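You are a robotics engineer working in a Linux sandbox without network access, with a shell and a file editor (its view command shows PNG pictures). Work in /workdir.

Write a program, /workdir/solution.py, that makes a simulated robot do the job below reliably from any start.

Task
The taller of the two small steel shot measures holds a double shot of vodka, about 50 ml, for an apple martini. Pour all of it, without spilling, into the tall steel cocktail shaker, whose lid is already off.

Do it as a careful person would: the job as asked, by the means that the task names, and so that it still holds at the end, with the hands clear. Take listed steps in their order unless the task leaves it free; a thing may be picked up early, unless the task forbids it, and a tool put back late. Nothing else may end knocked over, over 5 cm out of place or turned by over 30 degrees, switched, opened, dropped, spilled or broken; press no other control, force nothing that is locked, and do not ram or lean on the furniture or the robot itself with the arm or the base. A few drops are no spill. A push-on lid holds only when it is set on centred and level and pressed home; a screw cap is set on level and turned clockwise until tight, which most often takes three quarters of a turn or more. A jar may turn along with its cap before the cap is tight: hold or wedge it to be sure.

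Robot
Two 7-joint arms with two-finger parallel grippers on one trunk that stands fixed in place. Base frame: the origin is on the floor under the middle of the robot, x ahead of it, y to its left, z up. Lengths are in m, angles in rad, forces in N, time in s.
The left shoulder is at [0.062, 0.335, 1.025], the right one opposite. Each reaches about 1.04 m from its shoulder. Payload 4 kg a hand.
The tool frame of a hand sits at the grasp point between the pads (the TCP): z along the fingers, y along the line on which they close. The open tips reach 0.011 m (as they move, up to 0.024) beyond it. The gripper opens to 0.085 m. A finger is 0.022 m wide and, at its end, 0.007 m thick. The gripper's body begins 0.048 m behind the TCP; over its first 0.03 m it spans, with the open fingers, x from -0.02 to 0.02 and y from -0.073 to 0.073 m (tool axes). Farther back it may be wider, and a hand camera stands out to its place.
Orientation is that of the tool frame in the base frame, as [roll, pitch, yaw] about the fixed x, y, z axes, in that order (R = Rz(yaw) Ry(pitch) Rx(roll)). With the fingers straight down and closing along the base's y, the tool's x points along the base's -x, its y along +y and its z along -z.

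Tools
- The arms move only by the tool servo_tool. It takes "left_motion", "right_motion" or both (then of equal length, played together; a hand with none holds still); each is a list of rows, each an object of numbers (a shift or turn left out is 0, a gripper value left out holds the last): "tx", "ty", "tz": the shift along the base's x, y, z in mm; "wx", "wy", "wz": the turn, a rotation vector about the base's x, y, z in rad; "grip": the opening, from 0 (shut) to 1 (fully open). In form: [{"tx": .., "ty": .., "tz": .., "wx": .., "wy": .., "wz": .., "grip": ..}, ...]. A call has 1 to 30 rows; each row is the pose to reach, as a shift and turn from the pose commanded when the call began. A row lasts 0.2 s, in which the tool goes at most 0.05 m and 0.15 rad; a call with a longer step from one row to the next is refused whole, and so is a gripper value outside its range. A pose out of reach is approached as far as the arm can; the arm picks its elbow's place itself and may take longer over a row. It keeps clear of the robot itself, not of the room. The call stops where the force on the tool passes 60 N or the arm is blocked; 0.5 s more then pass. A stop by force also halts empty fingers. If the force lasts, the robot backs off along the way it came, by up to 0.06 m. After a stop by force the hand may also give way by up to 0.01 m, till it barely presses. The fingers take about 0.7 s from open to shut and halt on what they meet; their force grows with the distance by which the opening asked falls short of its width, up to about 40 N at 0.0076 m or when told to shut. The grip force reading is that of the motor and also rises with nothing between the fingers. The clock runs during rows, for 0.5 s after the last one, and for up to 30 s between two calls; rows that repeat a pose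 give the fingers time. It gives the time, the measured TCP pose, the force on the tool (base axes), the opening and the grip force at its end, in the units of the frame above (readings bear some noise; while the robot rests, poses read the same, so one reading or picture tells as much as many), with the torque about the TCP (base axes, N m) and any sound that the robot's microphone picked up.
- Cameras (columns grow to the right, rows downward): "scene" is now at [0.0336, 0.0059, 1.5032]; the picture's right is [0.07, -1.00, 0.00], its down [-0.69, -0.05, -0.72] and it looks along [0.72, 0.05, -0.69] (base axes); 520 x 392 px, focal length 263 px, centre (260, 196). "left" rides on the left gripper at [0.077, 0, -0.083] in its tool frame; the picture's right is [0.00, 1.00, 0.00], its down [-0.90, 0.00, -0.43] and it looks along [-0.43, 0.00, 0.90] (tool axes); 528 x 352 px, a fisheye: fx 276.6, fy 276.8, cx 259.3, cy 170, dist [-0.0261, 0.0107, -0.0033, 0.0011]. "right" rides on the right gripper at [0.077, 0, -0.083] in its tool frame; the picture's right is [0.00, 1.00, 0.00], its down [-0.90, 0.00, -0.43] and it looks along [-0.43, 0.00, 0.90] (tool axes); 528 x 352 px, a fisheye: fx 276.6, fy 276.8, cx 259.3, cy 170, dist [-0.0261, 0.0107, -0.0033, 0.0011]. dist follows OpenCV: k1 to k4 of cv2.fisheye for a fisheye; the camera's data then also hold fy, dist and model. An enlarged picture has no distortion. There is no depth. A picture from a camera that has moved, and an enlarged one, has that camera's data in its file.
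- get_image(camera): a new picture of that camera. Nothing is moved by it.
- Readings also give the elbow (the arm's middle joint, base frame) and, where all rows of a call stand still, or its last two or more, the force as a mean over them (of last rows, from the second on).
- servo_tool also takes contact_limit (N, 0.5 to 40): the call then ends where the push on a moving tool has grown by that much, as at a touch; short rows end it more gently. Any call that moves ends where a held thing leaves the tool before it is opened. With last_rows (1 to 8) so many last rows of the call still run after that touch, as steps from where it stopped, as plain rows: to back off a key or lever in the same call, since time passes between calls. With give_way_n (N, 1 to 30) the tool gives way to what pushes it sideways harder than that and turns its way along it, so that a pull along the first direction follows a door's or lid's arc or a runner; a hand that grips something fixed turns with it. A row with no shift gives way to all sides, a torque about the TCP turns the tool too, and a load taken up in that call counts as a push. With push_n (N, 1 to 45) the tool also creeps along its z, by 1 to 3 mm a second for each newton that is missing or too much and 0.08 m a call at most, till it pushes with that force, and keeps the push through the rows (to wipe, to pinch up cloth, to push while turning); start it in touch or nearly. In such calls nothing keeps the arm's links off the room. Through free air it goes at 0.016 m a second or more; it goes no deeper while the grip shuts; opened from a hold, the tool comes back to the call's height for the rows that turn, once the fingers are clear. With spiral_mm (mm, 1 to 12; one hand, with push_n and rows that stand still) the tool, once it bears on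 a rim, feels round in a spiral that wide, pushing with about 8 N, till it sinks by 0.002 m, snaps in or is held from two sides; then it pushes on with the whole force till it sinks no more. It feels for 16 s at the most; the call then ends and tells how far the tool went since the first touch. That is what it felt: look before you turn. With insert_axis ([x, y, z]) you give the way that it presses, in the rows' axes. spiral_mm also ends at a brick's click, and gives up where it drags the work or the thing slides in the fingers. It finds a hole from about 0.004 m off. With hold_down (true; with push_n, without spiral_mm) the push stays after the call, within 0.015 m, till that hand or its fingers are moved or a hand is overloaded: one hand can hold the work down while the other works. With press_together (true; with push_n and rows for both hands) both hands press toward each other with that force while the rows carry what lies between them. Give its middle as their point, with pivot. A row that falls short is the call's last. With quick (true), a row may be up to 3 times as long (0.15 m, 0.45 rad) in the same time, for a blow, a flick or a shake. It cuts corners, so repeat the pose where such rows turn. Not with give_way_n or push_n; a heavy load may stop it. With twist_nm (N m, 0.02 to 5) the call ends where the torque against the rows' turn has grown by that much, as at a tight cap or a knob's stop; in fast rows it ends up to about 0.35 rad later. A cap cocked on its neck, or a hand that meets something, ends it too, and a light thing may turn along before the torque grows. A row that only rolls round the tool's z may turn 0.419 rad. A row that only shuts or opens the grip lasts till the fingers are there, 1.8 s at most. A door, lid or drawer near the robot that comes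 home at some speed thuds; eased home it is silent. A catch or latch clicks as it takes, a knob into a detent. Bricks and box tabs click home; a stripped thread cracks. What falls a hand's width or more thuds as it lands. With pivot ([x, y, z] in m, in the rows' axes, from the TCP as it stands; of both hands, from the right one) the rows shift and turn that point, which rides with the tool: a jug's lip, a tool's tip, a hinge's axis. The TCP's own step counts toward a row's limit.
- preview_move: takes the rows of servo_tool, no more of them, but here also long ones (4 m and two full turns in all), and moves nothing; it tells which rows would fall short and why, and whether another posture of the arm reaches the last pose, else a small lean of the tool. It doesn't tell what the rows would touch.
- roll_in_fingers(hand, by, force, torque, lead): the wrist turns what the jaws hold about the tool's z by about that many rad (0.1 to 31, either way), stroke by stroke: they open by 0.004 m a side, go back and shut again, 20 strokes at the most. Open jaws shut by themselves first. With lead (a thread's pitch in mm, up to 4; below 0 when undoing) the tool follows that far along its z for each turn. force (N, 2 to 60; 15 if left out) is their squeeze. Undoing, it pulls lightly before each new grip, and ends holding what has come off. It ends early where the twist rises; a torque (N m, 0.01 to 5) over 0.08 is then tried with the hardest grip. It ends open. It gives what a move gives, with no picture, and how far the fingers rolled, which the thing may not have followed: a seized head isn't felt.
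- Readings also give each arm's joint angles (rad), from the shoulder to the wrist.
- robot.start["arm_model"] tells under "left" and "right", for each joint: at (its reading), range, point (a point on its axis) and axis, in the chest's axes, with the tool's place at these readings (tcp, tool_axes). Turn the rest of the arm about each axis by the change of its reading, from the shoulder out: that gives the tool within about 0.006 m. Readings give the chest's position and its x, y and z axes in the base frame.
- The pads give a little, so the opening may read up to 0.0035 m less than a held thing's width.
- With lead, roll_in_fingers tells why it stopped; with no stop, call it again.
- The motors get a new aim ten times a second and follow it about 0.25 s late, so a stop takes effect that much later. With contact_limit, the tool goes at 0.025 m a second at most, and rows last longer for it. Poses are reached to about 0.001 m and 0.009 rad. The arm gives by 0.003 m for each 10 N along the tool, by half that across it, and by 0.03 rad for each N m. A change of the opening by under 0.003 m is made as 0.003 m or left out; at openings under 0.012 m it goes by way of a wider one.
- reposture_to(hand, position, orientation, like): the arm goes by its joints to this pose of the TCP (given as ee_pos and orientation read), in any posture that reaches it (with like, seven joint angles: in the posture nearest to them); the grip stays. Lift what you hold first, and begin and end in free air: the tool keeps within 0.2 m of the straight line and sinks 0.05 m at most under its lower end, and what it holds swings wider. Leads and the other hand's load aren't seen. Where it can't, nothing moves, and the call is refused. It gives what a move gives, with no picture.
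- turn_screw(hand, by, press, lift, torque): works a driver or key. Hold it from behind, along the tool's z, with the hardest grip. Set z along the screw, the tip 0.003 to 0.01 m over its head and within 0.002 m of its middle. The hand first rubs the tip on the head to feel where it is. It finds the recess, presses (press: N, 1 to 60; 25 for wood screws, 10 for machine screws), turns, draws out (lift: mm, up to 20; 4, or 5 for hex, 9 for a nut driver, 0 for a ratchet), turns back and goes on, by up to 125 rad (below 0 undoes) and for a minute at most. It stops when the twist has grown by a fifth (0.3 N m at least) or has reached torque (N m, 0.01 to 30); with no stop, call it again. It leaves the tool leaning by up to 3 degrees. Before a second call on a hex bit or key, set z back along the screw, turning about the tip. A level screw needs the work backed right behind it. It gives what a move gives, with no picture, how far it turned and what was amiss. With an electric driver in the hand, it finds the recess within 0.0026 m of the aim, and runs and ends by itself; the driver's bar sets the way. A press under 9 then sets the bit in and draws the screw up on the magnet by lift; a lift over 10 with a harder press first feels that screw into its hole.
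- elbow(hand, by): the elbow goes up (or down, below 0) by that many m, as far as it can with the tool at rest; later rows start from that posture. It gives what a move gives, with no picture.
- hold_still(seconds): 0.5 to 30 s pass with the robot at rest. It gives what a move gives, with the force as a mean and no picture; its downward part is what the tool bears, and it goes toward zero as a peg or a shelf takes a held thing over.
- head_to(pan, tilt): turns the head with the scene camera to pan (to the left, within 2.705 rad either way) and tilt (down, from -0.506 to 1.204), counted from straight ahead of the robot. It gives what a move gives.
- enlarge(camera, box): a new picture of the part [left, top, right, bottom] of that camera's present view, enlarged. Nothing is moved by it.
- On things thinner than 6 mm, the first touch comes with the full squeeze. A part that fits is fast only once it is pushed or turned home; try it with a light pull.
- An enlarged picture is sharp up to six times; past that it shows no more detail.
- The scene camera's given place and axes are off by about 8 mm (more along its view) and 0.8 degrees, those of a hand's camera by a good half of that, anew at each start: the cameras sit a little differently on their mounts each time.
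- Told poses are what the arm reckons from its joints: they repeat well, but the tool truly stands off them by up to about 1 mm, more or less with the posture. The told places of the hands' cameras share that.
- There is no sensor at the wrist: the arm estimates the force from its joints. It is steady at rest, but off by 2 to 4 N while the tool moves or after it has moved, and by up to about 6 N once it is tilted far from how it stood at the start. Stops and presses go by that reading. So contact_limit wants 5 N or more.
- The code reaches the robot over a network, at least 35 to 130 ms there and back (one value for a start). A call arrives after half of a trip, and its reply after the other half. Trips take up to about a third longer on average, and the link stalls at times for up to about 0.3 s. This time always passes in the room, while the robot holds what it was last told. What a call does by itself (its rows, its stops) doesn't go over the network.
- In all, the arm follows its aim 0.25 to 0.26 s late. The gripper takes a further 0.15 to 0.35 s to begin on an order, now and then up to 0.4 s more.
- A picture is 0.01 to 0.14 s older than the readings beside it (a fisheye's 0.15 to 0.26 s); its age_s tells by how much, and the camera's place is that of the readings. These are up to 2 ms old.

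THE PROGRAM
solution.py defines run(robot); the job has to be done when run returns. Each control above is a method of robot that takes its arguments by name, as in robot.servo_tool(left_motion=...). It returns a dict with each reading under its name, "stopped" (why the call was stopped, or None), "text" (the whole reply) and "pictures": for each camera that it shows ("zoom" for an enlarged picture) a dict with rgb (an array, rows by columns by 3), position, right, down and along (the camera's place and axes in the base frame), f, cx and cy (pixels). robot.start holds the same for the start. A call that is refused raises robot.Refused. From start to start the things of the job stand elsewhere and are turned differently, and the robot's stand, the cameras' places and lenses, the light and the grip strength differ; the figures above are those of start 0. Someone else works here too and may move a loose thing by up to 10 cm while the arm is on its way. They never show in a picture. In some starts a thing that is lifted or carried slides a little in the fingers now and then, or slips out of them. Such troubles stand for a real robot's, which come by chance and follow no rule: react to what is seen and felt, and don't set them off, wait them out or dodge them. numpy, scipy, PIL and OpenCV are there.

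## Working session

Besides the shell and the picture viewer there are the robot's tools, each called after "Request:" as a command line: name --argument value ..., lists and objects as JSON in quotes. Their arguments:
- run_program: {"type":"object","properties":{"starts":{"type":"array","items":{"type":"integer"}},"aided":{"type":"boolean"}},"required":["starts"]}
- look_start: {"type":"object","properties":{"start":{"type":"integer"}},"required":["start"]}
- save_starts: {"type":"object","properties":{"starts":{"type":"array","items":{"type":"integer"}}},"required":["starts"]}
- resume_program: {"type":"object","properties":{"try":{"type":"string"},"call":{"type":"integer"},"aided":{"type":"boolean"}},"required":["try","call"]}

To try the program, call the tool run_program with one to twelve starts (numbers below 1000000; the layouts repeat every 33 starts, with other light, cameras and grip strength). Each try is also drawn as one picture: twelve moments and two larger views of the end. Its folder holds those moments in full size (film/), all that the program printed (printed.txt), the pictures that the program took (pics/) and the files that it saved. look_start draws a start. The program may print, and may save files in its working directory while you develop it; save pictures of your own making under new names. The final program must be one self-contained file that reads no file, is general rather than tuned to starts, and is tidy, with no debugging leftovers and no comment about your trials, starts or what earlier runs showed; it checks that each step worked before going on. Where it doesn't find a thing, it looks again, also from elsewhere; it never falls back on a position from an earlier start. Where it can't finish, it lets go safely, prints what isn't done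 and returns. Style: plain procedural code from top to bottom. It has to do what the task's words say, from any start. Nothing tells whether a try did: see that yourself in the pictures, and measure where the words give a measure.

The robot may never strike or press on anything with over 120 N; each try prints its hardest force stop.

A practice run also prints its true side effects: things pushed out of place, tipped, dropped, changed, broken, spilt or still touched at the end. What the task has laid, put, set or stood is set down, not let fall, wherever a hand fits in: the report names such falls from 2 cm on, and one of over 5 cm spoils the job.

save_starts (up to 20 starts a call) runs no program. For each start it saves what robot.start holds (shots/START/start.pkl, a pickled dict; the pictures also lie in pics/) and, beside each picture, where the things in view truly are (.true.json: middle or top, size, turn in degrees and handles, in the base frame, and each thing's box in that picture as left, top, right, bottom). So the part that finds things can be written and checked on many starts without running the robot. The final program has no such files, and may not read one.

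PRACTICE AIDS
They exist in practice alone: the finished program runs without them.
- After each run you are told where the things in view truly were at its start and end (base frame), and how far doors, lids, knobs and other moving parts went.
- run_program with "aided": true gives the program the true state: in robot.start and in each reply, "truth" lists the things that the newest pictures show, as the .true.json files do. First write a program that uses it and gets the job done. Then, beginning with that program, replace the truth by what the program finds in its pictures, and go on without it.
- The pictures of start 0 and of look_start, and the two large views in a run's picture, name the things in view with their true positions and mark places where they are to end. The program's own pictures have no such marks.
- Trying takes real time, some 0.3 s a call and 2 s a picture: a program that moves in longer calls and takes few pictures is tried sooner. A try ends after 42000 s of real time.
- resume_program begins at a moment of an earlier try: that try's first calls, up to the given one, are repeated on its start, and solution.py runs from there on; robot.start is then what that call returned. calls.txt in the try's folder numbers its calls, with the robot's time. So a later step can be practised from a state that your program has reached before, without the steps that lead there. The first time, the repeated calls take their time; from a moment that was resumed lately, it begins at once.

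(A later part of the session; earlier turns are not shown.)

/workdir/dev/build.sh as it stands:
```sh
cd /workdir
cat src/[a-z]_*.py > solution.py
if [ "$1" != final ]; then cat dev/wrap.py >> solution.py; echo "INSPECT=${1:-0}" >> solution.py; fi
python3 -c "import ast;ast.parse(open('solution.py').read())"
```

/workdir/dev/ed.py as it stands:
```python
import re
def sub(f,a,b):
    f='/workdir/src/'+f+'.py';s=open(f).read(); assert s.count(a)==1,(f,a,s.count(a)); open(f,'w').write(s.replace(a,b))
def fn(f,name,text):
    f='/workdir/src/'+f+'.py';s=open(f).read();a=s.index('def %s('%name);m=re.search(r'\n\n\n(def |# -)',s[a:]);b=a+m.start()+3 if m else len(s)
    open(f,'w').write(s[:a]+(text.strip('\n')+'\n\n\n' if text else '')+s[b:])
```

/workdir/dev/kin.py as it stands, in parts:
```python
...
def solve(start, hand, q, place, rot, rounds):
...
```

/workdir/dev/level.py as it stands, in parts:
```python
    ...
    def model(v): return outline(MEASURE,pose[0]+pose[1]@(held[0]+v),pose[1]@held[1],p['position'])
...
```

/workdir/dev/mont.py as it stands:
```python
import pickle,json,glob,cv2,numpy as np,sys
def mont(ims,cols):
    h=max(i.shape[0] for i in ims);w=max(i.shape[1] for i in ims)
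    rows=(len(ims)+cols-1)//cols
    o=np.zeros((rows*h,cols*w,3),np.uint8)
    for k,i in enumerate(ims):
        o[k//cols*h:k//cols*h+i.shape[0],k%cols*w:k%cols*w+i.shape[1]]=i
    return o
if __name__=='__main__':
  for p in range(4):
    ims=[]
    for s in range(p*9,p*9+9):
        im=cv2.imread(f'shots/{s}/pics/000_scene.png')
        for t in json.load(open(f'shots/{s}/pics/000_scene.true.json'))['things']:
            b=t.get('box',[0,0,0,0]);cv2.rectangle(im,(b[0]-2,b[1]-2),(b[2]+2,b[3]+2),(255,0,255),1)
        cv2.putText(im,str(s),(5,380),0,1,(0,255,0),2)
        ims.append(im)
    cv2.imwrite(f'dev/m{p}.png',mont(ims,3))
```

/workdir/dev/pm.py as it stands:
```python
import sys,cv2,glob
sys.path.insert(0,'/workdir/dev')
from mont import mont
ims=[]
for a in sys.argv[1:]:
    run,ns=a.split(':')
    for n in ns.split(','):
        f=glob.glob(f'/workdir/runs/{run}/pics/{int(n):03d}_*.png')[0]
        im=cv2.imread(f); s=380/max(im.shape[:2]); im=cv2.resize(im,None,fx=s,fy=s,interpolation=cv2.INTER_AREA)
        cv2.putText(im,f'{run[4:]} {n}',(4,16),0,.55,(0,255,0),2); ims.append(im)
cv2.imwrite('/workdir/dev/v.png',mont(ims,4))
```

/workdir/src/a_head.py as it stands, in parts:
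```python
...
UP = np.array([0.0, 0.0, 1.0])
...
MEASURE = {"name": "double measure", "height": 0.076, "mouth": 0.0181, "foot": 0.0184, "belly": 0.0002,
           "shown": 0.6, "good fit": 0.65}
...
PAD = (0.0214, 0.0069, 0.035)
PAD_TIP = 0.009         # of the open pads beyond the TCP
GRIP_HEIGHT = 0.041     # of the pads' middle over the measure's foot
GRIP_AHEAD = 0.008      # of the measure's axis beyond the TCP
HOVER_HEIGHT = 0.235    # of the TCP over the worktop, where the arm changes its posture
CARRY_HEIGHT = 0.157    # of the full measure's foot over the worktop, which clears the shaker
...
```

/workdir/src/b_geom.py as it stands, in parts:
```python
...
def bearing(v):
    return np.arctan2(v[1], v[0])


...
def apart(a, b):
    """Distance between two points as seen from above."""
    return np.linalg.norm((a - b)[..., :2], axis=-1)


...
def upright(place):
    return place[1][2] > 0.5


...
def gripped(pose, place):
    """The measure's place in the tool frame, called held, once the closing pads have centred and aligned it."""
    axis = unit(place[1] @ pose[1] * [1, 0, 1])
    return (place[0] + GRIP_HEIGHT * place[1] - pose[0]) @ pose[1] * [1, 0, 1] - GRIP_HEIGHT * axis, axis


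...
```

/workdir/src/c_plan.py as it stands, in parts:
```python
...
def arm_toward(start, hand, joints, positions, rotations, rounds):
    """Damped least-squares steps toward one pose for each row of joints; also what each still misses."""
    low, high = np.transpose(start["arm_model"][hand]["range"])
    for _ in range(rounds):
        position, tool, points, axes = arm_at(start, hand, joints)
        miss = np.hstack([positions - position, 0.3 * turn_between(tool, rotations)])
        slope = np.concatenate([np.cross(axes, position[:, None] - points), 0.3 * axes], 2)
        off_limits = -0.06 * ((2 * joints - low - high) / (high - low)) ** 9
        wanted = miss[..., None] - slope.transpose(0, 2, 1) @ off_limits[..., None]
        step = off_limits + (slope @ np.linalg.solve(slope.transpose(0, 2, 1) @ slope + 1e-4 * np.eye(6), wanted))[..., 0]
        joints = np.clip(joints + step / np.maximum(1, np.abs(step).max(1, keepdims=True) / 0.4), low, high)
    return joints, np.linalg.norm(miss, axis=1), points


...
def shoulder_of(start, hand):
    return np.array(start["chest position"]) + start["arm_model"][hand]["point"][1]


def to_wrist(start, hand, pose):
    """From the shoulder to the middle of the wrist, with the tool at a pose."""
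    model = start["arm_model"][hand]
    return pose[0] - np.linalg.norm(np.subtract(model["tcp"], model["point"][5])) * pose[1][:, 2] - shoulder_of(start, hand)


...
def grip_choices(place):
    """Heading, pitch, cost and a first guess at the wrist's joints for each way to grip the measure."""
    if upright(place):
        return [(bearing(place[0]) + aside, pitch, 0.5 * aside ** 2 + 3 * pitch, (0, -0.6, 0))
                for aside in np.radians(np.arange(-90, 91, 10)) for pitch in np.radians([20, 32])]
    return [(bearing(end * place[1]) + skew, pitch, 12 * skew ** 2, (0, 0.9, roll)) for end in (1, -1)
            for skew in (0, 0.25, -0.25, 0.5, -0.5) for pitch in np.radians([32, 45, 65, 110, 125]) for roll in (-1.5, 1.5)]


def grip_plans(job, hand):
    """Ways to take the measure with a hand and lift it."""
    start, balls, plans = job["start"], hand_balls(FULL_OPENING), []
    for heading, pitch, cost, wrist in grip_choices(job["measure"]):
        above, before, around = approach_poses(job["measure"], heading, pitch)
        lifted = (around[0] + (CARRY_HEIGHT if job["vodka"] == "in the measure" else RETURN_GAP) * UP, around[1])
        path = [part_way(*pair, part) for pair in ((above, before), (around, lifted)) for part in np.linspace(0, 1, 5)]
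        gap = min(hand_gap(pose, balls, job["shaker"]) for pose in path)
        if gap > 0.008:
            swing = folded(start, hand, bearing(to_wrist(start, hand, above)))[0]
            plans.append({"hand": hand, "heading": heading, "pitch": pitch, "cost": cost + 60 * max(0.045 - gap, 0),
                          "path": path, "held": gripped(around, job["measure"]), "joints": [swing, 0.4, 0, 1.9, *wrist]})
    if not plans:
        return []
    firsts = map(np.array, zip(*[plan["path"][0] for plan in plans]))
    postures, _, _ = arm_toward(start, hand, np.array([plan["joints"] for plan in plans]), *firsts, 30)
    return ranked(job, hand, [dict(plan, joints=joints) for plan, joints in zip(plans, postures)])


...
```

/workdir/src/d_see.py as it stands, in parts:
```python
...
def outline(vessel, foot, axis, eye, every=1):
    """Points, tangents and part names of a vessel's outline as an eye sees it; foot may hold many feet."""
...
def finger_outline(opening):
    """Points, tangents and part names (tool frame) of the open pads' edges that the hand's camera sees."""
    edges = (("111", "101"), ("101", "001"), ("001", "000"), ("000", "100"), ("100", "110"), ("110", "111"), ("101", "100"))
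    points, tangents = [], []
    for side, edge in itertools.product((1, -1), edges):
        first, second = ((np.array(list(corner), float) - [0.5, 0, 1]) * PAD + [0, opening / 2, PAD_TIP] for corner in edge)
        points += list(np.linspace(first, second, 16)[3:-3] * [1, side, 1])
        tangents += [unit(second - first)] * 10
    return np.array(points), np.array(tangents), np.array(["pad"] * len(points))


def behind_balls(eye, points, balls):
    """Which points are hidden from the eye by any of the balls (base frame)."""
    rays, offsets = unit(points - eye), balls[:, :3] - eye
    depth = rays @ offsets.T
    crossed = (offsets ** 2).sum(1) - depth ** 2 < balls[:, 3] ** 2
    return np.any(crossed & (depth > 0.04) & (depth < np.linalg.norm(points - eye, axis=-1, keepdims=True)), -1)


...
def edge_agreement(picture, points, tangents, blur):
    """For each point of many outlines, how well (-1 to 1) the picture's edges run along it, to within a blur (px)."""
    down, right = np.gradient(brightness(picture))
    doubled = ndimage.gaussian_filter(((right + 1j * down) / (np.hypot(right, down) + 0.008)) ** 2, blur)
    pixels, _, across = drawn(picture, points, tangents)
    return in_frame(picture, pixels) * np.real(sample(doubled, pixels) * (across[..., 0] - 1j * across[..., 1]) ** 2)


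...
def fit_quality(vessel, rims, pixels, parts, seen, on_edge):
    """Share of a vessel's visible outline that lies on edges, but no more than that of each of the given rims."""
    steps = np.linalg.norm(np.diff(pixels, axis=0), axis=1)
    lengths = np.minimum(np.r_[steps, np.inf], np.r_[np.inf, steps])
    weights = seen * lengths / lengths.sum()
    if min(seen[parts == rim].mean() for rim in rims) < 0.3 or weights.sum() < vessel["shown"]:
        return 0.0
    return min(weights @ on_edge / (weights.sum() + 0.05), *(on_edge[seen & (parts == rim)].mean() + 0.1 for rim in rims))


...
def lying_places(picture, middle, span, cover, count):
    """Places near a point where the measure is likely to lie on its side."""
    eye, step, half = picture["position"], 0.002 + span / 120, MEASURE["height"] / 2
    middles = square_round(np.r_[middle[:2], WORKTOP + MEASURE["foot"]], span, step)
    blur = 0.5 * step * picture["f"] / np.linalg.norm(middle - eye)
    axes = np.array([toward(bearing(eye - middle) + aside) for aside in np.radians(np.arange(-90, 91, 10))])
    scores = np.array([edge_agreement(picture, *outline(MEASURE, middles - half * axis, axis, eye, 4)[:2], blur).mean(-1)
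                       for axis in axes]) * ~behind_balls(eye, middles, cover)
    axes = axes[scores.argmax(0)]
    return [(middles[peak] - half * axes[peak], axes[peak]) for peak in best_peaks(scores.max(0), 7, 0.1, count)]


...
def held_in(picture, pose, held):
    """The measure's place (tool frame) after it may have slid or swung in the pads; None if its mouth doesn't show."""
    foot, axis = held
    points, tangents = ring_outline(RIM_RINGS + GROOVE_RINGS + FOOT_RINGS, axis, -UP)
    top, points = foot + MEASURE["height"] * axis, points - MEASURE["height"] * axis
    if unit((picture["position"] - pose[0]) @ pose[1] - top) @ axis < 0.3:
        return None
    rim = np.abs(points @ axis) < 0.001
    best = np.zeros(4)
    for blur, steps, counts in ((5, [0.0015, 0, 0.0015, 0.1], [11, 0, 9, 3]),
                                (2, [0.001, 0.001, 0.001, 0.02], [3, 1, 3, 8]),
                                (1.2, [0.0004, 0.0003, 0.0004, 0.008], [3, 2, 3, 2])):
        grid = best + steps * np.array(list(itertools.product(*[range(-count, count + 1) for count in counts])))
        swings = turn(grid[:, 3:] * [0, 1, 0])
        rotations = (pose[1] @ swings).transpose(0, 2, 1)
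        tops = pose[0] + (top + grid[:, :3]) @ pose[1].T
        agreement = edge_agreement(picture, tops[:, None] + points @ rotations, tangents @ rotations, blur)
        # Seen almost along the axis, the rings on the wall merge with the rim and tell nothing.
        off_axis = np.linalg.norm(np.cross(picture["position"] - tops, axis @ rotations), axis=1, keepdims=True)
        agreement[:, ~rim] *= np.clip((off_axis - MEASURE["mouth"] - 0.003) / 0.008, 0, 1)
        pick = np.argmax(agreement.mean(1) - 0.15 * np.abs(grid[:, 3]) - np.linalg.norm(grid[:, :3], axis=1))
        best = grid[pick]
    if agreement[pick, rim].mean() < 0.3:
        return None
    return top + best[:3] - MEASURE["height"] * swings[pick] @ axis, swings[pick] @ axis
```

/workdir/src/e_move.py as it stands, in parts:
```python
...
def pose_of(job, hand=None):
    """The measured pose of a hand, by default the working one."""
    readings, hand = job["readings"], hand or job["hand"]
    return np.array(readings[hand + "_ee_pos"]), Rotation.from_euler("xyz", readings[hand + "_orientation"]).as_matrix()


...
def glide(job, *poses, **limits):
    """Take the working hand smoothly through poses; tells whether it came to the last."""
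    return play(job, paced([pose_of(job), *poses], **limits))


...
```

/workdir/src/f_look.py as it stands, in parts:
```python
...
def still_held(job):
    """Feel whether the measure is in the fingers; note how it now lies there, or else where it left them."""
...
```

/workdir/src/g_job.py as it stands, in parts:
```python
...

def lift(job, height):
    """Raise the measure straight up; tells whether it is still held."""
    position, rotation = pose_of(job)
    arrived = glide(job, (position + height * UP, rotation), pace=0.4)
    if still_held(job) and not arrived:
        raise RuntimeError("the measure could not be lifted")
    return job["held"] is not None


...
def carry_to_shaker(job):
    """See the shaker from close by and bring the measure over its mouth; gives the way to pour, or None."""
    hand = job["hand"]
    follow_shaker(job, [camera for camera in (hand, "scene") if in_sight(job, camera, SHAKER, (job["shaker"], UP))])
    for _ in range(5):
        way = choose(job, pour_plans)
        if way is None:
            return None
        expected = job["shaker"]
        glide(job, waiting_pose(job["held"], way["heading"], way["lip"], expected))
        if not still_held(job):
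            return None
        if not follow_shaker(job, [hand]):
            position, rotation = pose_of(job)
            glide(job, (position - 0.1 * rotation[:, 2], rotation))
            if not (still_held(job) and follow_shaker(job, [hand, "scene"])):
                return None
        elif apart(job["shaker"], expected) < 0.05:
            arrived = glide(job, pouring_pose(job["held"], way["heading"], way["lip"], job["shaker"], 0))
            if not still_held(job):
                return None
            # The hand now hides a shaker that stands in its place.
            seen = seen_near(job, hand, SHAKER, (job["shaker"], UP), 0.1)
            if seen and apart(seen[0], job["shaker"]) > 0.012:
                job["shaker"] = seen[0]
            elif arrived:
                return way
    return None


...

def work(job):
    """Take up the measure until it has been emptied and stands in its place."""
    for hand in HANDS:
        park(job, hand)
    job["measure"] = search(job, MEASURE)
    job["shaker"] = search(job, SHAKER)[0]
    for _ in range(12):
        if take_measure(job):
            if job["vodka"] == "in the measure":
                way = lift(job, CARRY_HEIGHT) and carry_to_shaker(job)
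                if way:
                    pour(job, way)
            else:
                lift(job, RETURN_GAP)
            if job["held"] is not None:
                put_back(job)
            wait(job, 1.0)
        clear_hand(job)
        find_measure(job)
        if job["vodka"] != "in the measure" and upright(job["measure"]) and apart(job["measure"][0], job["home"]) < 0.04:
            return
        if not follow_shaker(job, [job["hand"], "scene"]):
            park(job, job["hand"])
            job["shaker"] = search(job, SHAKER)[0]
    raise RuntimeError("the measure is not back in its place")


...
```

View /workdir/runs/023_start70/film.png

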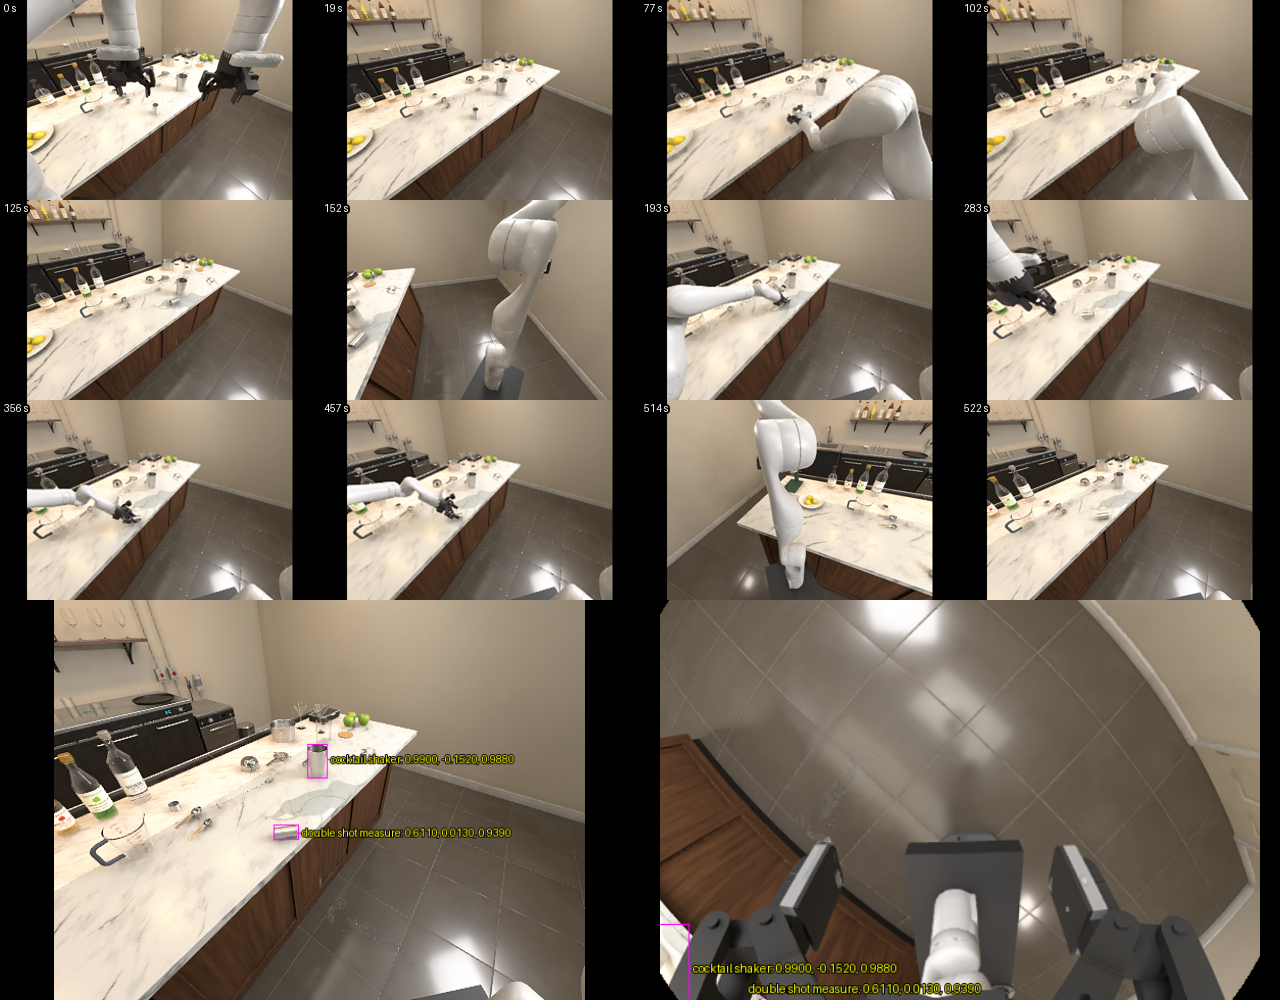

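```bash
cd /workdir; python3 dev/pm.py 023_start70:42,53,54; cat dev/t5.py dev/lib.py; grep -n "def lift" -A14 dev/src_v1/*job*.py
```

```text
exec(open('/workdir/dev/lib.py').read())
ims=[]
for run in sys.argv[1:]:
  held=None;out=[]
  for e in entries(run):
    if e['held'] is None: held=None
    if e['held'] is None or e['name']!='enlarge' or e['kw']['camera']=='scene' or 'seen_at' in e['stage']: continue
    p=pic_of(e);h=e['hand'];pose=pose_of(e,h)
    held=held or e['held'];r=held_in(p,pose,held)
    T=e['truth'].get('double shot measure')
    im=draw(p,outline(MEASURE,pose[0]+pose[1]@held[0],pose[1]@held[1],p['position'])[0],col=(0,255,0))
    bad=r is None
    if r:
        c=pose[0]+pose[1]@(r[0]+.038*r[1]);tilt=np.degrees(np.arccos(min((pose[1]@r[1])[2],1)))
        out.append('%.0f/%.0f'%(np.linalg.norm(c-T['centre'])*1000,tilt-T['tilt']))
        im=draw(p,outline(MEASURE,pose[0]+pose[1]@r[0],pose[1]@r[1],p['position'])[0],im);held=r;bad=abs(tilt-T['tilt'])>2.5
    else: out.append('None')
    if bad: ims.append(im)
  print(run,' '.join(out))
if ims: cv2.imwrite('dev/v.png',mont(ims[:6],3))
import pickle,json,glob,time,sys,os
os.chdir('/workdir');sys.path.insert(0,'/workdir/dev')
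from mont import mont
exec(''.join(open(f).read() for f in sorted(glob.glob('src/[a-z]_*.py'))))
np.set_printoptions(precision=1,suppress=True,linewidth=200)
def truth(s):
    T={}
    for f in glob.glob(f'shots/{s%33}/pics/*.true.json'):
        for t in json.load(open(f))['things']: T[t['name']]=np.r_[t['centre'][:2],.92]
    return T['double shot measure'],T['cocktail shaker']
def load(f):
    f=f[:-4] if f.endswith('.png') else f
    c=json.load(open(f+'.json'));c={k:np.array(v) if isinstance(v,list) else v for k,v in c.items()}
    c['rgb']=cv2.imread(f+'.png')[...,::-1].copy();return c
def draw(pic,pts,im=None,col=(0,0,255)):
    im=pic['rgb'][...,::-1].copy() if im is None else im
    for u in project(pic,pts):
        if np.abs(u).max()<5000: cv2.circle(im,tuple(int(round(x*16)) for x in u),16,col,-1,cv2.LINE_AA,4)
    return im

def entries(run):
    L=pickle.load(open(f'runs/{run}/log.pkl','rb'))
    files=[f for f in sorted(glob.glob(f'runs/{run}/pics/*.png')) if '/000_' not in f][-len(L):]
    for e,f in zip(L,files):
        e['file']=f; yield e
def pic_of(e): return corrected(e,e['kw']['camera'],load(e['file']))
104:def lift(job):
105-    """Raise the measure, upright, until its foot clears the shaker's rim; False if it has left the fingers."""
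106-    place, rotation = pose_of(job)
107-    foot = place + rotation @ job["held"][0]
108-    foot[2] = job["shaker"][2] + CARRY_HEIGHT
109-    arrived = glide(job, standing(job["held"], heading_of(job), foot), pace=0.4)
110-    if still_held(job) and not arrived:
111-        raise RuntimeError("the measure could not be lifted")
112-    return job["held"] is not None
113-
114-
115-def choose_pour(job):
116-    """Heading and lip of the best pour that the arm can reach from where it is."""
117-    hand, held, shaker = job["hand"], job["held"], job["shaker"]
118-    pose, joints = pose_of(job), np.array(job["readings"][hand + "_joint angles"])
```

View /workdir/dev/v.png

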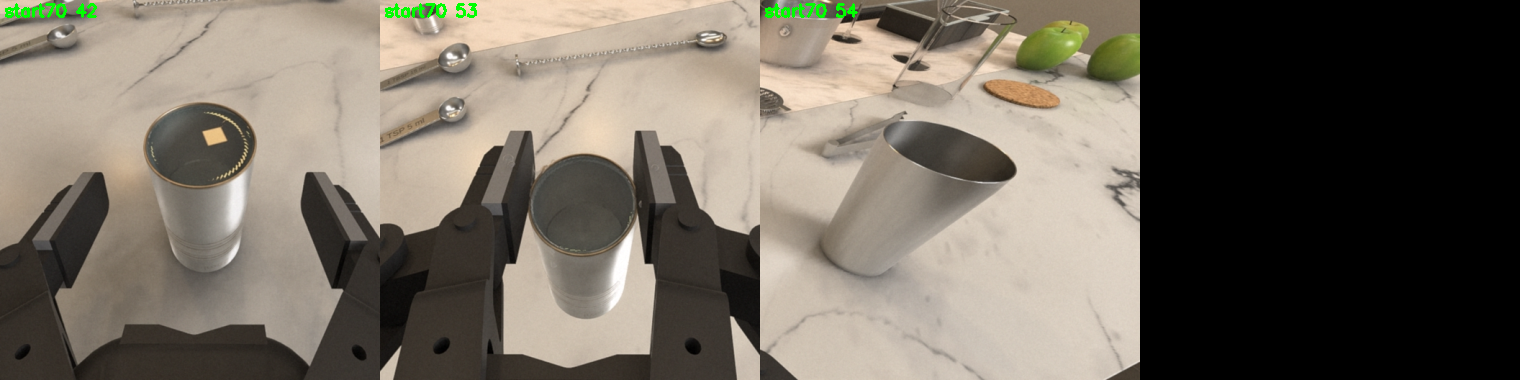

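```bash
cd /workdir; export OMP_NUM_THREADS=1; cp -r src dev/src_v2; R="023_start70 023_start71 023_start72 023_start75 023_start78 023_start80 023_start81 023_start83 023_start87 019_start4 019_start5 019_start6 019_start9"
(time python3 dev/t5.py $R) > /tmp/before.txt 2>&1
python3 - <<'EOF'
exec(open('/workdir/dev/ed.py').read())
sub('d_see','''    best = np.zeros(4)
    for blur, steps, counts in ((5, [0.0015, 0, 0.0015, 0.1], [11, 0, 9, 3]),''','''    best = np.r_[-0.02 * axis, 0]
    for blur, steps, counts in ((5, [0.0015, 0, 0.0015, 0.1], [20, 0, 13, 3]),''')
EOF
(time python3 dev/t5.py $R) > /tmp/after.txt 2>&1; cat /tmp/before.txt /tmp/after.txt
```

```text
023_start70 None None None None None None None None
023_start71 2/0 2/-1 1/0 1/-0 1/1 0/1 0/0
023_start72 1/0 1/-1 1/0 2/0 1/-0 1/-0 1/-0 1/-1
023_start75 1/0 2/1 1/0 1/0 2/0 1/0 1/0 0/0
023_start78 1/0 0/0 0/0 0/1 1/1 1/0 2/-0 1/-0 0/1 0/1
023_start80 1/0 1/0 1/1 2/1 1/1 1/0 1/1 1/0
023_start81 2/1 1/1 1/0 1/0 1/0 0/-0 0/1 0/1
023_start83 1/0 1/1 1/0 1/0 1/-0 1/0 1/0 1/1
023_start87 1/1 2/1 1/0 1/1 0/-0 1/0 1/0 1/0
019_start4 2/1 1/1 1/0 1/-0 1/0 1/0 1/0
019_start5 3/0 2/0 2/-0 2/0 2/-0 2/1 2/1
019_start6 5/3 10/1 10/-0 10/0 10/-0 9/0 10/0
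019_start9 3/0 2/0 2/1 5/0 2/-1 1/0 2/-0

real	0m20.154s
user	0m18.584s
sys	0m1.313s
023_start70 2/0 None None None None None None None
023_start71 2/0 2/-1 1/1 1/-0 1/1 0/1 1/0
023_start72 1/0 1/-0 1/0 2/0 1/-0 1/-0 2/-0 1/-1
023_start75 1/0 1/1 1/0 1/0 2/0 1/0 1/1 1/1
023_start78 1/0 0/1 0/1 1/1 1/1 1/0 1/-0 1/-0 1/1 0/1
023_start80 1/0 1/0 1/1 2/1 1/1 1/0 1/1 1/0
023_start81 2/1 0/0 1/0 1/0 1/0 1/-0 0/1 0/1
023_start83 1/0 1/1 1/0 1/0 1/-0 1/0 1/0 1/1
023_start87 1/1 2/1 1/0 1/1 1/-0 1/-0 1/0 1/0
019_start4 1/1 1/0 1/0 1/-0 1/0 1/0 1/0
019_start5 3/0 2/0 2/-0 2/0 2/-0 2/1 3/1
019_start6 5/3 10/1 9/0 10/0 9/-0 9/0 10/0
019_start9 3/0 2/0 2/1 6/1 3/-1 2/0 2/-0

real	0m27.863s
user	0m26.105s
sys	0m1.594s
```

```bash
cd /workdir; export OMP_NUM_THREADS=1; python3 - <<'EOF'
exec(open('/workdir/dev/ed.py').read())
sub('a_head','''HOVER_HEIGHT =''','''MOST_SLIDE = 0.018      # down through the pads, past which the full measure is gripped anew
HOVER_HEIGHT =''')
s=open('src/f_look.py').read().rstrip('\n')+'''


def firmly_held(job):
    """Whether the measure is in the fingers and hasn't slid so far that it is unsafe to go on."""
    if not still_held(job):
        return False
    foot, axis = job["held"]
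    return (GRIP_AHEAD * UP - foot) @ axis < GRIP_HEIGHT + MOST_SLIDE


'''
open('src/f_look.py','w').write(s)
fn('g_job','lift','''
def lift(job, height):
    """Raise the measure gently, straight up; tells whether it came along and is firmly held."""
    position, rotation = pose_of(job)
    arrived = glide(job, (position + height * UP, rotation), speed=0.045)
    return firmly_held(job) and arrived
''')
sub('g_job','''expected))
        if not still_held(job):''','''expected))
        if not firmly_held(job):''')
sub('g_job','if not (still_held(job) and follow_shaker','if not (firmly_held(job) and follow_shaker')
sub('g_job','''job["shaker"], 0))
            if not still_held(job):''','''job["shaker"], 0))
            if not firmly_held(job):''')
# long lines
sub('c_plan','''        step = off_limits + (slope @ np.linalg.solve(slope.transpose(0, 2, 1) @ slope + 1e-4 * np.eye(6), wanted))[..., 0]
''','''        damped = slope.transpose(0, 2, 1) @ slope + 1e-4 * np.eye(6)
        step = off_limits + (slope @ np.linalg.solve(damped, wanted))[..., 0]
''')
sub('c_plan','''    return pose[0] - np.linalg.norm(np.subtract(model["tcp"], model["point"][5])) * pose[1][:, 2] - shoulder_of(start, hand)
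''','''    hand_length = np.linalg.norm(np.subtract(model["tcp"], model["point"][5]))
    return pose[0] - hand_length * pose[1][:, 2] - shoulder_of(start, hand)
''')
sub('c_plan','''    return [(bearing(end * place[1]) + skew, pitch, 12 * skew ** 2, (0, 0.9, roll)) for end in (1, -1)
            for skew in (0, 0.25, -0.25, 0.5, -0.5) for pitch in np.radians([32, 45, 65, 110, 125]) for roll in (-1.5, 1.5)]
''','''    return [(bearing(end * place[1]) + skew, pitch, 12 * skew ** 2, (0, 0.9, roll))
            for end in (1, -1) for skew in (0, 0.25, -0.25, 0.5, -0.5)
            for pitch in np.radians([32, 45, 65, 110, 125]) for roll in (-1.5, 1.5)]
''')
sub('c_plan','''                          "path": path, "held": gripped(around, job["measure"]), "joints": [swing, 0.4, 0, 1.9, *wrist]})
''','''                          "path": path, "held": gripped(around, job["measure"]),
                          "joints": [swing, 0.4, 0, 1.9, *wrist]})
''')
sub('d_see','''    edges = (("111", "101"), ("101", "001"), ("001", "000"), ("000", "100"), ("100", "110"), ("110", "111"), ("101", "100"))
    points, tangents = [], []
    for side, edge in itertools.product((1, -1), edges):
        first, second = ((np.array(list(corner), float) - [0.5, 0, 1]) * PAD + [0, opening / 2, PAD_TIP] for corner in edge)
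''','''    corners = np.array(list(itertools.product((-0.5, 0.5), (0, 1), (-1, 0)))) * PAD + [0, opening / 2, PAD_TIP]
    edges = corners[np.array([(7, 5), (5, 1), (1, 0), (0, 4), (4, 6), (6, 7), (5, 4)])]
    points, tangents = [], []
    for side, (first, second) in itertools.product((1, -1), edges):
''')
sub('d_see','''    return min(weights @ on_edge / (weights.sum() + 0.05), *(on_edge[seen & (parts == rim)].mean() + 0.1 for rim in rims))
''','''    worst_rim = min(on_edge[seen & (parts == rim)].mean() for rim in rims)
    return min(weights @ on_edge / (weights.sum() + 0.05), worst_rim + 0.1)
''')
sub('d_see','''    scores = np.array([edge_agreement(picture, *outline(MEASURE, middles - half * axis, axis, eye, 4)[:2], blur).mean(-1)
                       for axis in axes]) * ~behind_balls(eye, middles, cover)
''','''    outlines = (outline(MEASURE, middles - half * axis, axis, eye, 4) for axis in axes)
    scores = np.array([edge_agreement(picture, points, tangents, blur).mean(-1) for points, tangents, _ in outlines])
    scores *= ~behind_balls(eye, middles, cover)
''')
sub('g_job','''        if job["vodka"] != "in the measure" and upright(job["measure"]) and apart(job["measure"][0], job["home"]) < 0.04:
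            return
''','''        if job["vodka"] != "in the measure" and in_its_place(job):
            return
''')
sub('g_job','''def work(job):''','''def in_its_place(job):
    return upright(job["measure"]) and apart(job["measure"][0], job["home"]) < 0.04


def work(job):''')
EOF
python3 - <<'EOF'
import glob,numpy as np
a={};b={}
exec(''.join(open(f).read() for f in sorted(glob.glob('/workdir/src/[a-z]_*.py'))),a)
exec(''.join(open(f).read() for f in sorted(glob.glob('/workdir/dev/src_v2/[a-z]_*.py'))),b)
print([np.abs(x-y).max() for x,y in zip(a['finger_outline'](.085)[:2],b['finger_outline'](.085)[:2])])
EOF
bash dev/build.sh 0 && python3 dev/check.py; awk 'length>120 {print FILENAME": "FNR": "length}' src/*.py; cat dev/level.py | head -40
```

```text
[np.float64(0.0), np.float64(0.0)]
unused []
exec(open('/workdir/dev/lib.py').read())
def unwrap(p,pose,held):
    def model(v): return outline(MEASURE,pose[0]+pose[1]@(held[0]+v),pose[1]@held[1],p['position'])
    v,*_=fit_edges(p,model,[.002]*3,[.002,.0015,.001,.0005])
    ax=pose[1]@held[1];top=pose[0]+pose[1]@(held[0]+v)+.076*ax
    near=unit((p['position']-top)-((p['position']-top)@ax)*ax);side=np.cross(ax,near)
    a=np.radians(np.linspace(110,250,200));d=np.arange(-2,9,.1)/1000
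    P=top+.0172*(np.outer(np.cos(a),near)+np.outer(np.sin(a),side))[None]-d[:,None,None]*ax
    u=project(p,P);im=np.stack([sample(p['rgb'][...,k].astype(float),u) for k in (2,1,0)],-1)
    return im,d
if __name__=='__main__':
  cols=[]
  for run in sys.argv[1:]:
    L=pickle.load(open(f'runs/{run}/log.pkl','rb'))
    files=[f for f in sorted(glob.glob(f'runs/{run}/pics/*.png')) if '/000_' not in f][-len(L):]
    ims=[];out=[]
    for e,f in zip(L,files):
        if e['name']=='enlarge' and e['held'] is not None and e['kw']['camera']!='scene' and not {'seen_at','pour'}&set(e['stage']):
            p=load(f);h=e['hand'];p=corrected(e,h,p);im,d=unwrap(p,pose_of(e,h),e['held'])
            c=np.log(im[...,2]/im[...,0]);prof=ndimage.gaussian_filter1d(np.median(c[:,50:150],1),2)
            k0=np.argmax(prof[:40]);g=np.gradient(prof);base=np.median(prof[80:])
            k1=k0+np.argmax(prof[k0:]<base+.045)
            out.append('%.1f'%((d[k1]-d[k0])*1000))
            im=np.clip((im/np.median(im[60:],(0,1))-1)*220+100,0,255).astype(np.uint8);im=cv2.resize(im,(390,110));im[k0,:20]=(0,0,255);im[k1,:20]=(0,255,0);ims.append(im)
    print(run,out);cols.append(mont(ims[:8],1))
  cv2.imwrite('dev/v.png',mont(cols,4))
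```

Request:
run_program --starts '[70,79,20,3,10,100,104,106,112,121,126,127]' --aided true

```text
start 70: the program ran to its end; ended at 100 s after 52 calls; force stops 0; side effects: none; picture: runs/024_start70/film.png
truly, at the start (base frame, m): double shot measure middle [0.601, 0.069, 0.958], turned 134.0 degrees; cocktail shaker middle [0.895, -0.122, 0.988], turned -110.0 degrees
truly, at the end (base frame, m): double shot measure middle [0.602, 0.07, 0.958], turned -162.0 degrees; cocktail shaker middle [0.895, -0.122, 0.988], turned -110.0 degrees; measuring teaspoon middle [0.682, 0.307, 0.923], turned -36.0 degrees; bar spoon middle [0.884, 0.162, 0.932], turned -50.0 degrees; lemon half middle [0.324, 0.716, 0.932], turned 95.0 degrees; side plate middle [0.357, 0.725, 0.93], turned -45.0 degrees; lemon half middle [0.366, 0.758, 0.932], turned 25.0 degrees; lemon half middle [0.381, 0.7, 0.932], turned -45.0 degrees; measuring tablespoon middle [0.747, 0.36, 0.925], turned -41.0 degrees

start 79: the program ran to its end; ended at 105 s after 51 calls; force stops 0; side effects: none; picture: runs/024_start79/film.png
truly, at the start (base frame, m): double shot measure middle [0.536, -0.153, 0.958], turned 9.0 degrees; cocktail shaker middle [0.539, -0.73, 0.988], turned 124.0 degrees; lemon half middle [0.685, 0.327, 0.932], turned 50.0 degrees; side plate middle [0.715, 0.31, 0.93], turned -90.0 degrees; lemon half middle [0.715, 0.276, 0.932], turned -90.0 degrees; lemon half middle [0.745, 0.327, 0.932], turned -20.0 degrees
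truly, at the end (base frame, m): double shot measure middle [0.537, -0.152, 0.958], turned 24.0 degrees; cocktail shaker middle [0.539, -0.73, 0.988], turned 124.0 degrees; measuring teaspoon middle [0.649, -0.215, 0.923], turned -81.0 degrees; measuring tablespoon middle [0.732, -0.224, 0.925], turned -86.0 degrees; measuring jug middle [0.72, -0.027, 0.974], turned -78.0 degrees; single shot measure middle [0.835, -0.225, 0.933], turned -100.0 degrees; bar spoon middle [0.69, -0.461, 0.932], turned -95.0 degrees

start 20: the program ran to its end; ended at 97 s after 51 calls; force stops 0; side effects: none; picture: runs/024_start20/film.png
truly, at the start (base frame, m): double shot measure middle [0.594, 0.089, 0.958], turned -107.0 degrees; cocktail shaker middle [0.899, -0.064, 0.988], turned 98.0 degrees
truly, at the end (base frame, m): double shot measure middle [0.595, 0.09, 0.958], turned -119.0 degrees; cocktail shaker middle [0.899, -0.064, 0.988], turned 98.0 degrees; measuring teaspoon middle [0.646, 0.343, 0.923], turned -36.0 degrees; lemon half middle [0.288, 0.751, 0.932], turned 95.0 degrees; side plate middle [0.322, 0.76, 0.93], turned -45.0 degrees; bar spoon middle [0.849, 0.198, 0.932], turned -50.0 degrees; lemon half middle [0.346, 0.736, 0.932], turned -45.0 degrees; lemon half middle [0.331, 0.793, 0.932], turned 25.0 degrees; measuring tablespoon middle [0.711, 0.395, 0.925], turned -41.0 degrees

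start 3: the program ran to its end; ended at 97 s after 54 calls; force stops 0; side effects: none; picture: runs/024_start3/film.png
truly, at the start (base frame, m): double shot measure middle [0.569, 0.077, 0.958], turned 24.0 degrees; cocktail shaker middle [0.813, 0.034, 0.988], turned 19.0 degrees
truly, at the end (base frame, m): double shot measure middle [0.57, 0.076, 0.958], turned 40.0 degrees; cocktail shaker middle [0.813, 0.034, 0.988], turned 19.0 degrees; lemon half middle [0.288, 0.751, 0.932], turned 95.0 degrees; side plate middle [0.322, 0.76, 0.93], turned -45.0 degrees; measuring teaspoon middle [0.646, 0.343, 0.923], turned -36.0 degrees; lemon half middle [0.346, 0.736, 0.932], turned -45.0 degrees; lemon half middle [0.331, 0.793, 0.932], turned 25.0 degrees; bar spoon middle [0.849, 0.198, 0.932], turned -50.0 degrees

start 10: the program ran to its end; ended at 94 s after 60 calls; force stops 0; side effects: none; picture: runs/024_start10/film.png
truly, at the start (base frame, m): double shot measure middle [0.897, 0.055, 0.958], turned -125.0 degrees; cocktail shaker middle [0.687, -0.018, 0.988], turned 123.0 degrees
truly, at the end (base frame, m): double shot measure middle [0.898, 0.054, 0.958], turned -121.0 degrees; cocktail shaker middle [0.687, -0.018, 0.988], turned 123.0 degrees; bar spoon middle [0.884, 0.233, 0.932], turned -50.0 degrees; shaker lid middle [1.103, 0.24, 0.948], turned -45.0 degrees; ice tongs middle [1.148, -0.075, 0.931], turned -42.0 degrees; measuring teaspoon middle [0.682, 0.378, 0.923], turned -36.0 degrees; cocktail strainer middle [1.154, 0.11, 0.927], turned -37.0 degrees; measuring tablespoon middle [0.747, 0.43, 0.925], turned -41.0 degrees

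start 100: the program ran to its end; ended at 107 s after 57 calls; force stops 0; side effects: none; picture: runs/024_start100/film.png
truly, at the start (base frame, m): double shot measure middle [0.553, -0.353, 0.958], turned -78.0 degrees; cocktail shaker middle [0.509, -0.541, 0.988], turned -87.0 degrees; lemon half middle [0.685, 0.277, 0.932], turned 50.0 degrees; side plate middle [0.715, 0.26, 0.93], turned -90.0 degrees; lemon half middle [0.715, 0.226, 0.932], turned -90.0 degrees; lemon half middle [0.745, 0.277, 0.932], turned -20.0 degrees
truly, at the end (base frame, m): double shot measure middle [0.554, -0.352, 0.958], turned -109.0 degrees; cocktail shaker middle [0.509, -0.541, 0.988], turned -87.0 degrees; measuring teaspoon middle [0.649, -0.265, 0.923], turned -81.0 degrees; measuring tablespoon middle [0.732, -0.274, 0.925], turned -86.0 degrees; measuring jug middle [0.72, -0.077, 0.974], turned -78.0 degrees; bar spoon middle [0.69, -0.511, 0.932], turned -95.0 degrees; single shot measure middle [0.835, -0.275, 0.933], turned -100.0 degrees

start 104: the program ran to its end; ended at 106 s after 51 calls; force stops 0; side effects: none; picture: runs/024_start104/film.png
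truly, at the start (base frame, m): double shot measure middle [0.486, -0.202, 0.958], turned -147.0 degrees; cocktail shaker middle [0.539, -0.639, 0.988], turned 68.0 degrees; lemon half middle [0.735, 0.327, 0.932], turned 50.0 degrees; side plate middle [0.765, 0.31, 0.93], turned -90.0 degrees; lemon half middle [0.765, 0.276, 0.932], turned -90.0 degrees
truly, at the end (base frame, m): double shot measure middle [0.487, -0.201, 0.958], turned -125.0 degrees; cocktail shaker middle [0.539, -0.639, 0.988], turned 68.0 degrees; measuring teaspoon middle [0.699, -0.215, 0.923], turned -81.0 degrees; measuring tablespoon middle [0.782, -0.224, 0.925], turned -86.0 degrees; bar spoon middle [0.74, -0.461, 0.932], turned -95.0 degrees; measuring jug middle [0.77, -0.027, 0.974], turned -78.0 degrees

start 106: the program ran to its end; ended at 109 s after 51 calls; force stops 0; side effects: none; picture: runs/024_start106/film.png
truly, at the start (base frame, m): double shot measure middle [0.416, -0.271, 0.958], turned 43.0 degrees; cocktail shaker middle [0.374, -0.846, 0.988], turned 41.0 degrees; lemon half middle [0.685, 0.227, 0.932], turned 50.0 degrees; side plate middle [0.715, 0.21, 0.93], turned -90.0 degrees; lemon half middle [0.715, 0.175, 0.932], turned -90.0 degrees; lemon half middle [0.745, 0.227, 0.932], turned -20.0 degrees
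truly, at the end (base frame, m): double shot measure middle [0.416, -0.272, 0.958], turned 68.0 degrees; cocktail shaker middle [0.374, -0.846, 0.988], turned 41.0 degrees; measuring teaspoon middle [0.649, -0.315, 0.923], turned -81.0 degrees; measuring tablespoon middle [0.732, -0.324, 0.925], turned -86.0 degrees; measuring jug middle [0.72, -0.127, 0.974], turned -78.0 degrees; bar spoon middle [0.69, -0.561, 0.932], turned -95.0 degrees

start 112: the program ran to its end; ended at 106 s after 51 calls; force stops 0; side effects: none; picture: runs/024_start112/film.png
truly, at the start (base frame, m): double shot measure middle [0.536, -0.153, 0.958], turned 9.0 degrees; cocktail shaker middle [0.539, -0.73, 0.988], turned 124.0 degrees; lemon half middle [0.685, 0.327, 0.932], turned 50.0 degrees; side plate middle [0.715, 0.31, 0.93], turned -90.0 degrees; lemon half middle [0.715, 0.276, 0.932], turned -90.0 degrees; lemon half middle [0.745, 0.327, 0.932], turned -20.0 degrees
truly, at the end (base frame, m): double shot measure middle [0.536, -0.153, 0.958], turned 37.0 degrees; cocktail shaker middle [0.539, -0.73, 0.988], turned 124.0 degrees; measuring teaspoon middle [0.649, -0.215, 0.923], turned -81.0 degrees; measuring tablespoon middle [0.732, -0.224, 0.925], turned -86.0 degrees; measuring jug middle [0.72, -0.027, 0.974], turned -78.0 degrees; single shot measure middle [0.835, -0.225, 0.933], turned -100.0 degrees; bar spoon middle [0.69, -0.461, 0.932], turned -95.0 degrees

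start 121: the program ran to its end; ended at 124 s after 68 calls; force stops 0; side effects: none; picture: runs/024_start121/film.png
truly, at the start (base frame, m): double shot measure middle [0.39, -0.379, 0.958], turned -55.0 degrees; cocktail shaker middle [0.402, -0.869, 0.988], turned 149.0 degrees; lemon half middle [0.685, 0.227, 0.932], turned 50.0 degrees; side plate middle [0.715, 0.21, 0.93], turned -90.0 degrees; lemon half middle [0.715, 0.176, 0.932], turned -90.0 degrees; lemon half middle [0.745, 0.227, 0.932], turned -20.0 degrees
truly, at the end (base frame, m): double shot measure middle [0.39, -0.379, 0.958], turned -45.0 degrees; cocktail shaker middle [0.402, -0.869, 0.988], turned 149.0 degrees; measuring teaspoon middle [0.649, -0.315, 0.923], turned -81.0 degrees; measuring tablespoon middle [0.732, -0.324, 0.925], turned -86.0 degrees

start 126: the program ran to its end; ended at 244 s after 120 calls; force stops 0; side effects: none; picture: runs/024_start126/film.png
truly, at the start (base frame, m): double shot measure middle [0.359, -0.365, 0.958], turned 104.0 degrees; cocktail shaker middle [0.591, -0.706, 0.988], turned 172.0 degrees; lemon half middle [0.685, 0.227, 0.932], turned 50.0 degrees; side plate middle [0.715, 0.21, 0.93], turned -90.0 degrees; lemon half middle [0.715, 0.176, 0.932], turned -90.0 degrees; lemon half middle [0.745, 0.227, 0.932], turned -20.0 degrees
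truly, at the end (base frame, m): double shot measure middle [0.358, -0.364, 0.958], turned 33.0 degrees; cocktail shaker middle [0.591, -0.706, 0.988], turned 172.0 degrees; measuring teaspoon middle [0.649, -0.315, 0.923], turned -81.0 degrees; bar spoon middle [0.69, -0.561, 0.932], turned -95.0 degrees; measuring tablespoon middle [0.732, -0.324, 0.925], turned -86.0 degrees

start 127: the program ran to its end; ended at 183 s after 106 calls; force stops 0; side effects: none; picture: runs/024_start127/film.png
truly, at the start (base frame, m): double shot measure middle [0.568, -0.405, 0.958], turned 108.0 degrees; cocktail shaker middle [0.401, -0.809, 0.988], turned -141.0 degrees; lemon half middle [0.685, 0.277, 0.932], turned 50.0 degrees; side plate middle [0.715, 0.26, 0.93], turned -90.0 degrees; lemon half middle [0.715, 0.226, 0.932], turned -90.0 degrees; lemon half middle [0.745, 0.277, 0.932], turned -20.0 degrees
truly, at the end (base frame, m): double shot measure middle [0.568, -0.405, 0.958], turned 74.0 degrees; cocktail shaker middle [0.401, -0.809, 0.988], turned -141.0 degrees; measuring teaspoon middle [0.649, -0.265, 0.923], turned -81.0 degrees; measuring tablespoon middle [0.732, -0.274, 0.925], turned -86.0 degrees; bar spoon middle [0.69, -0.511, 0.932], turned -95.0 degrees; measuring jug middle [0.72, -0.077, 0.974], turned -78.0 degrees
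```

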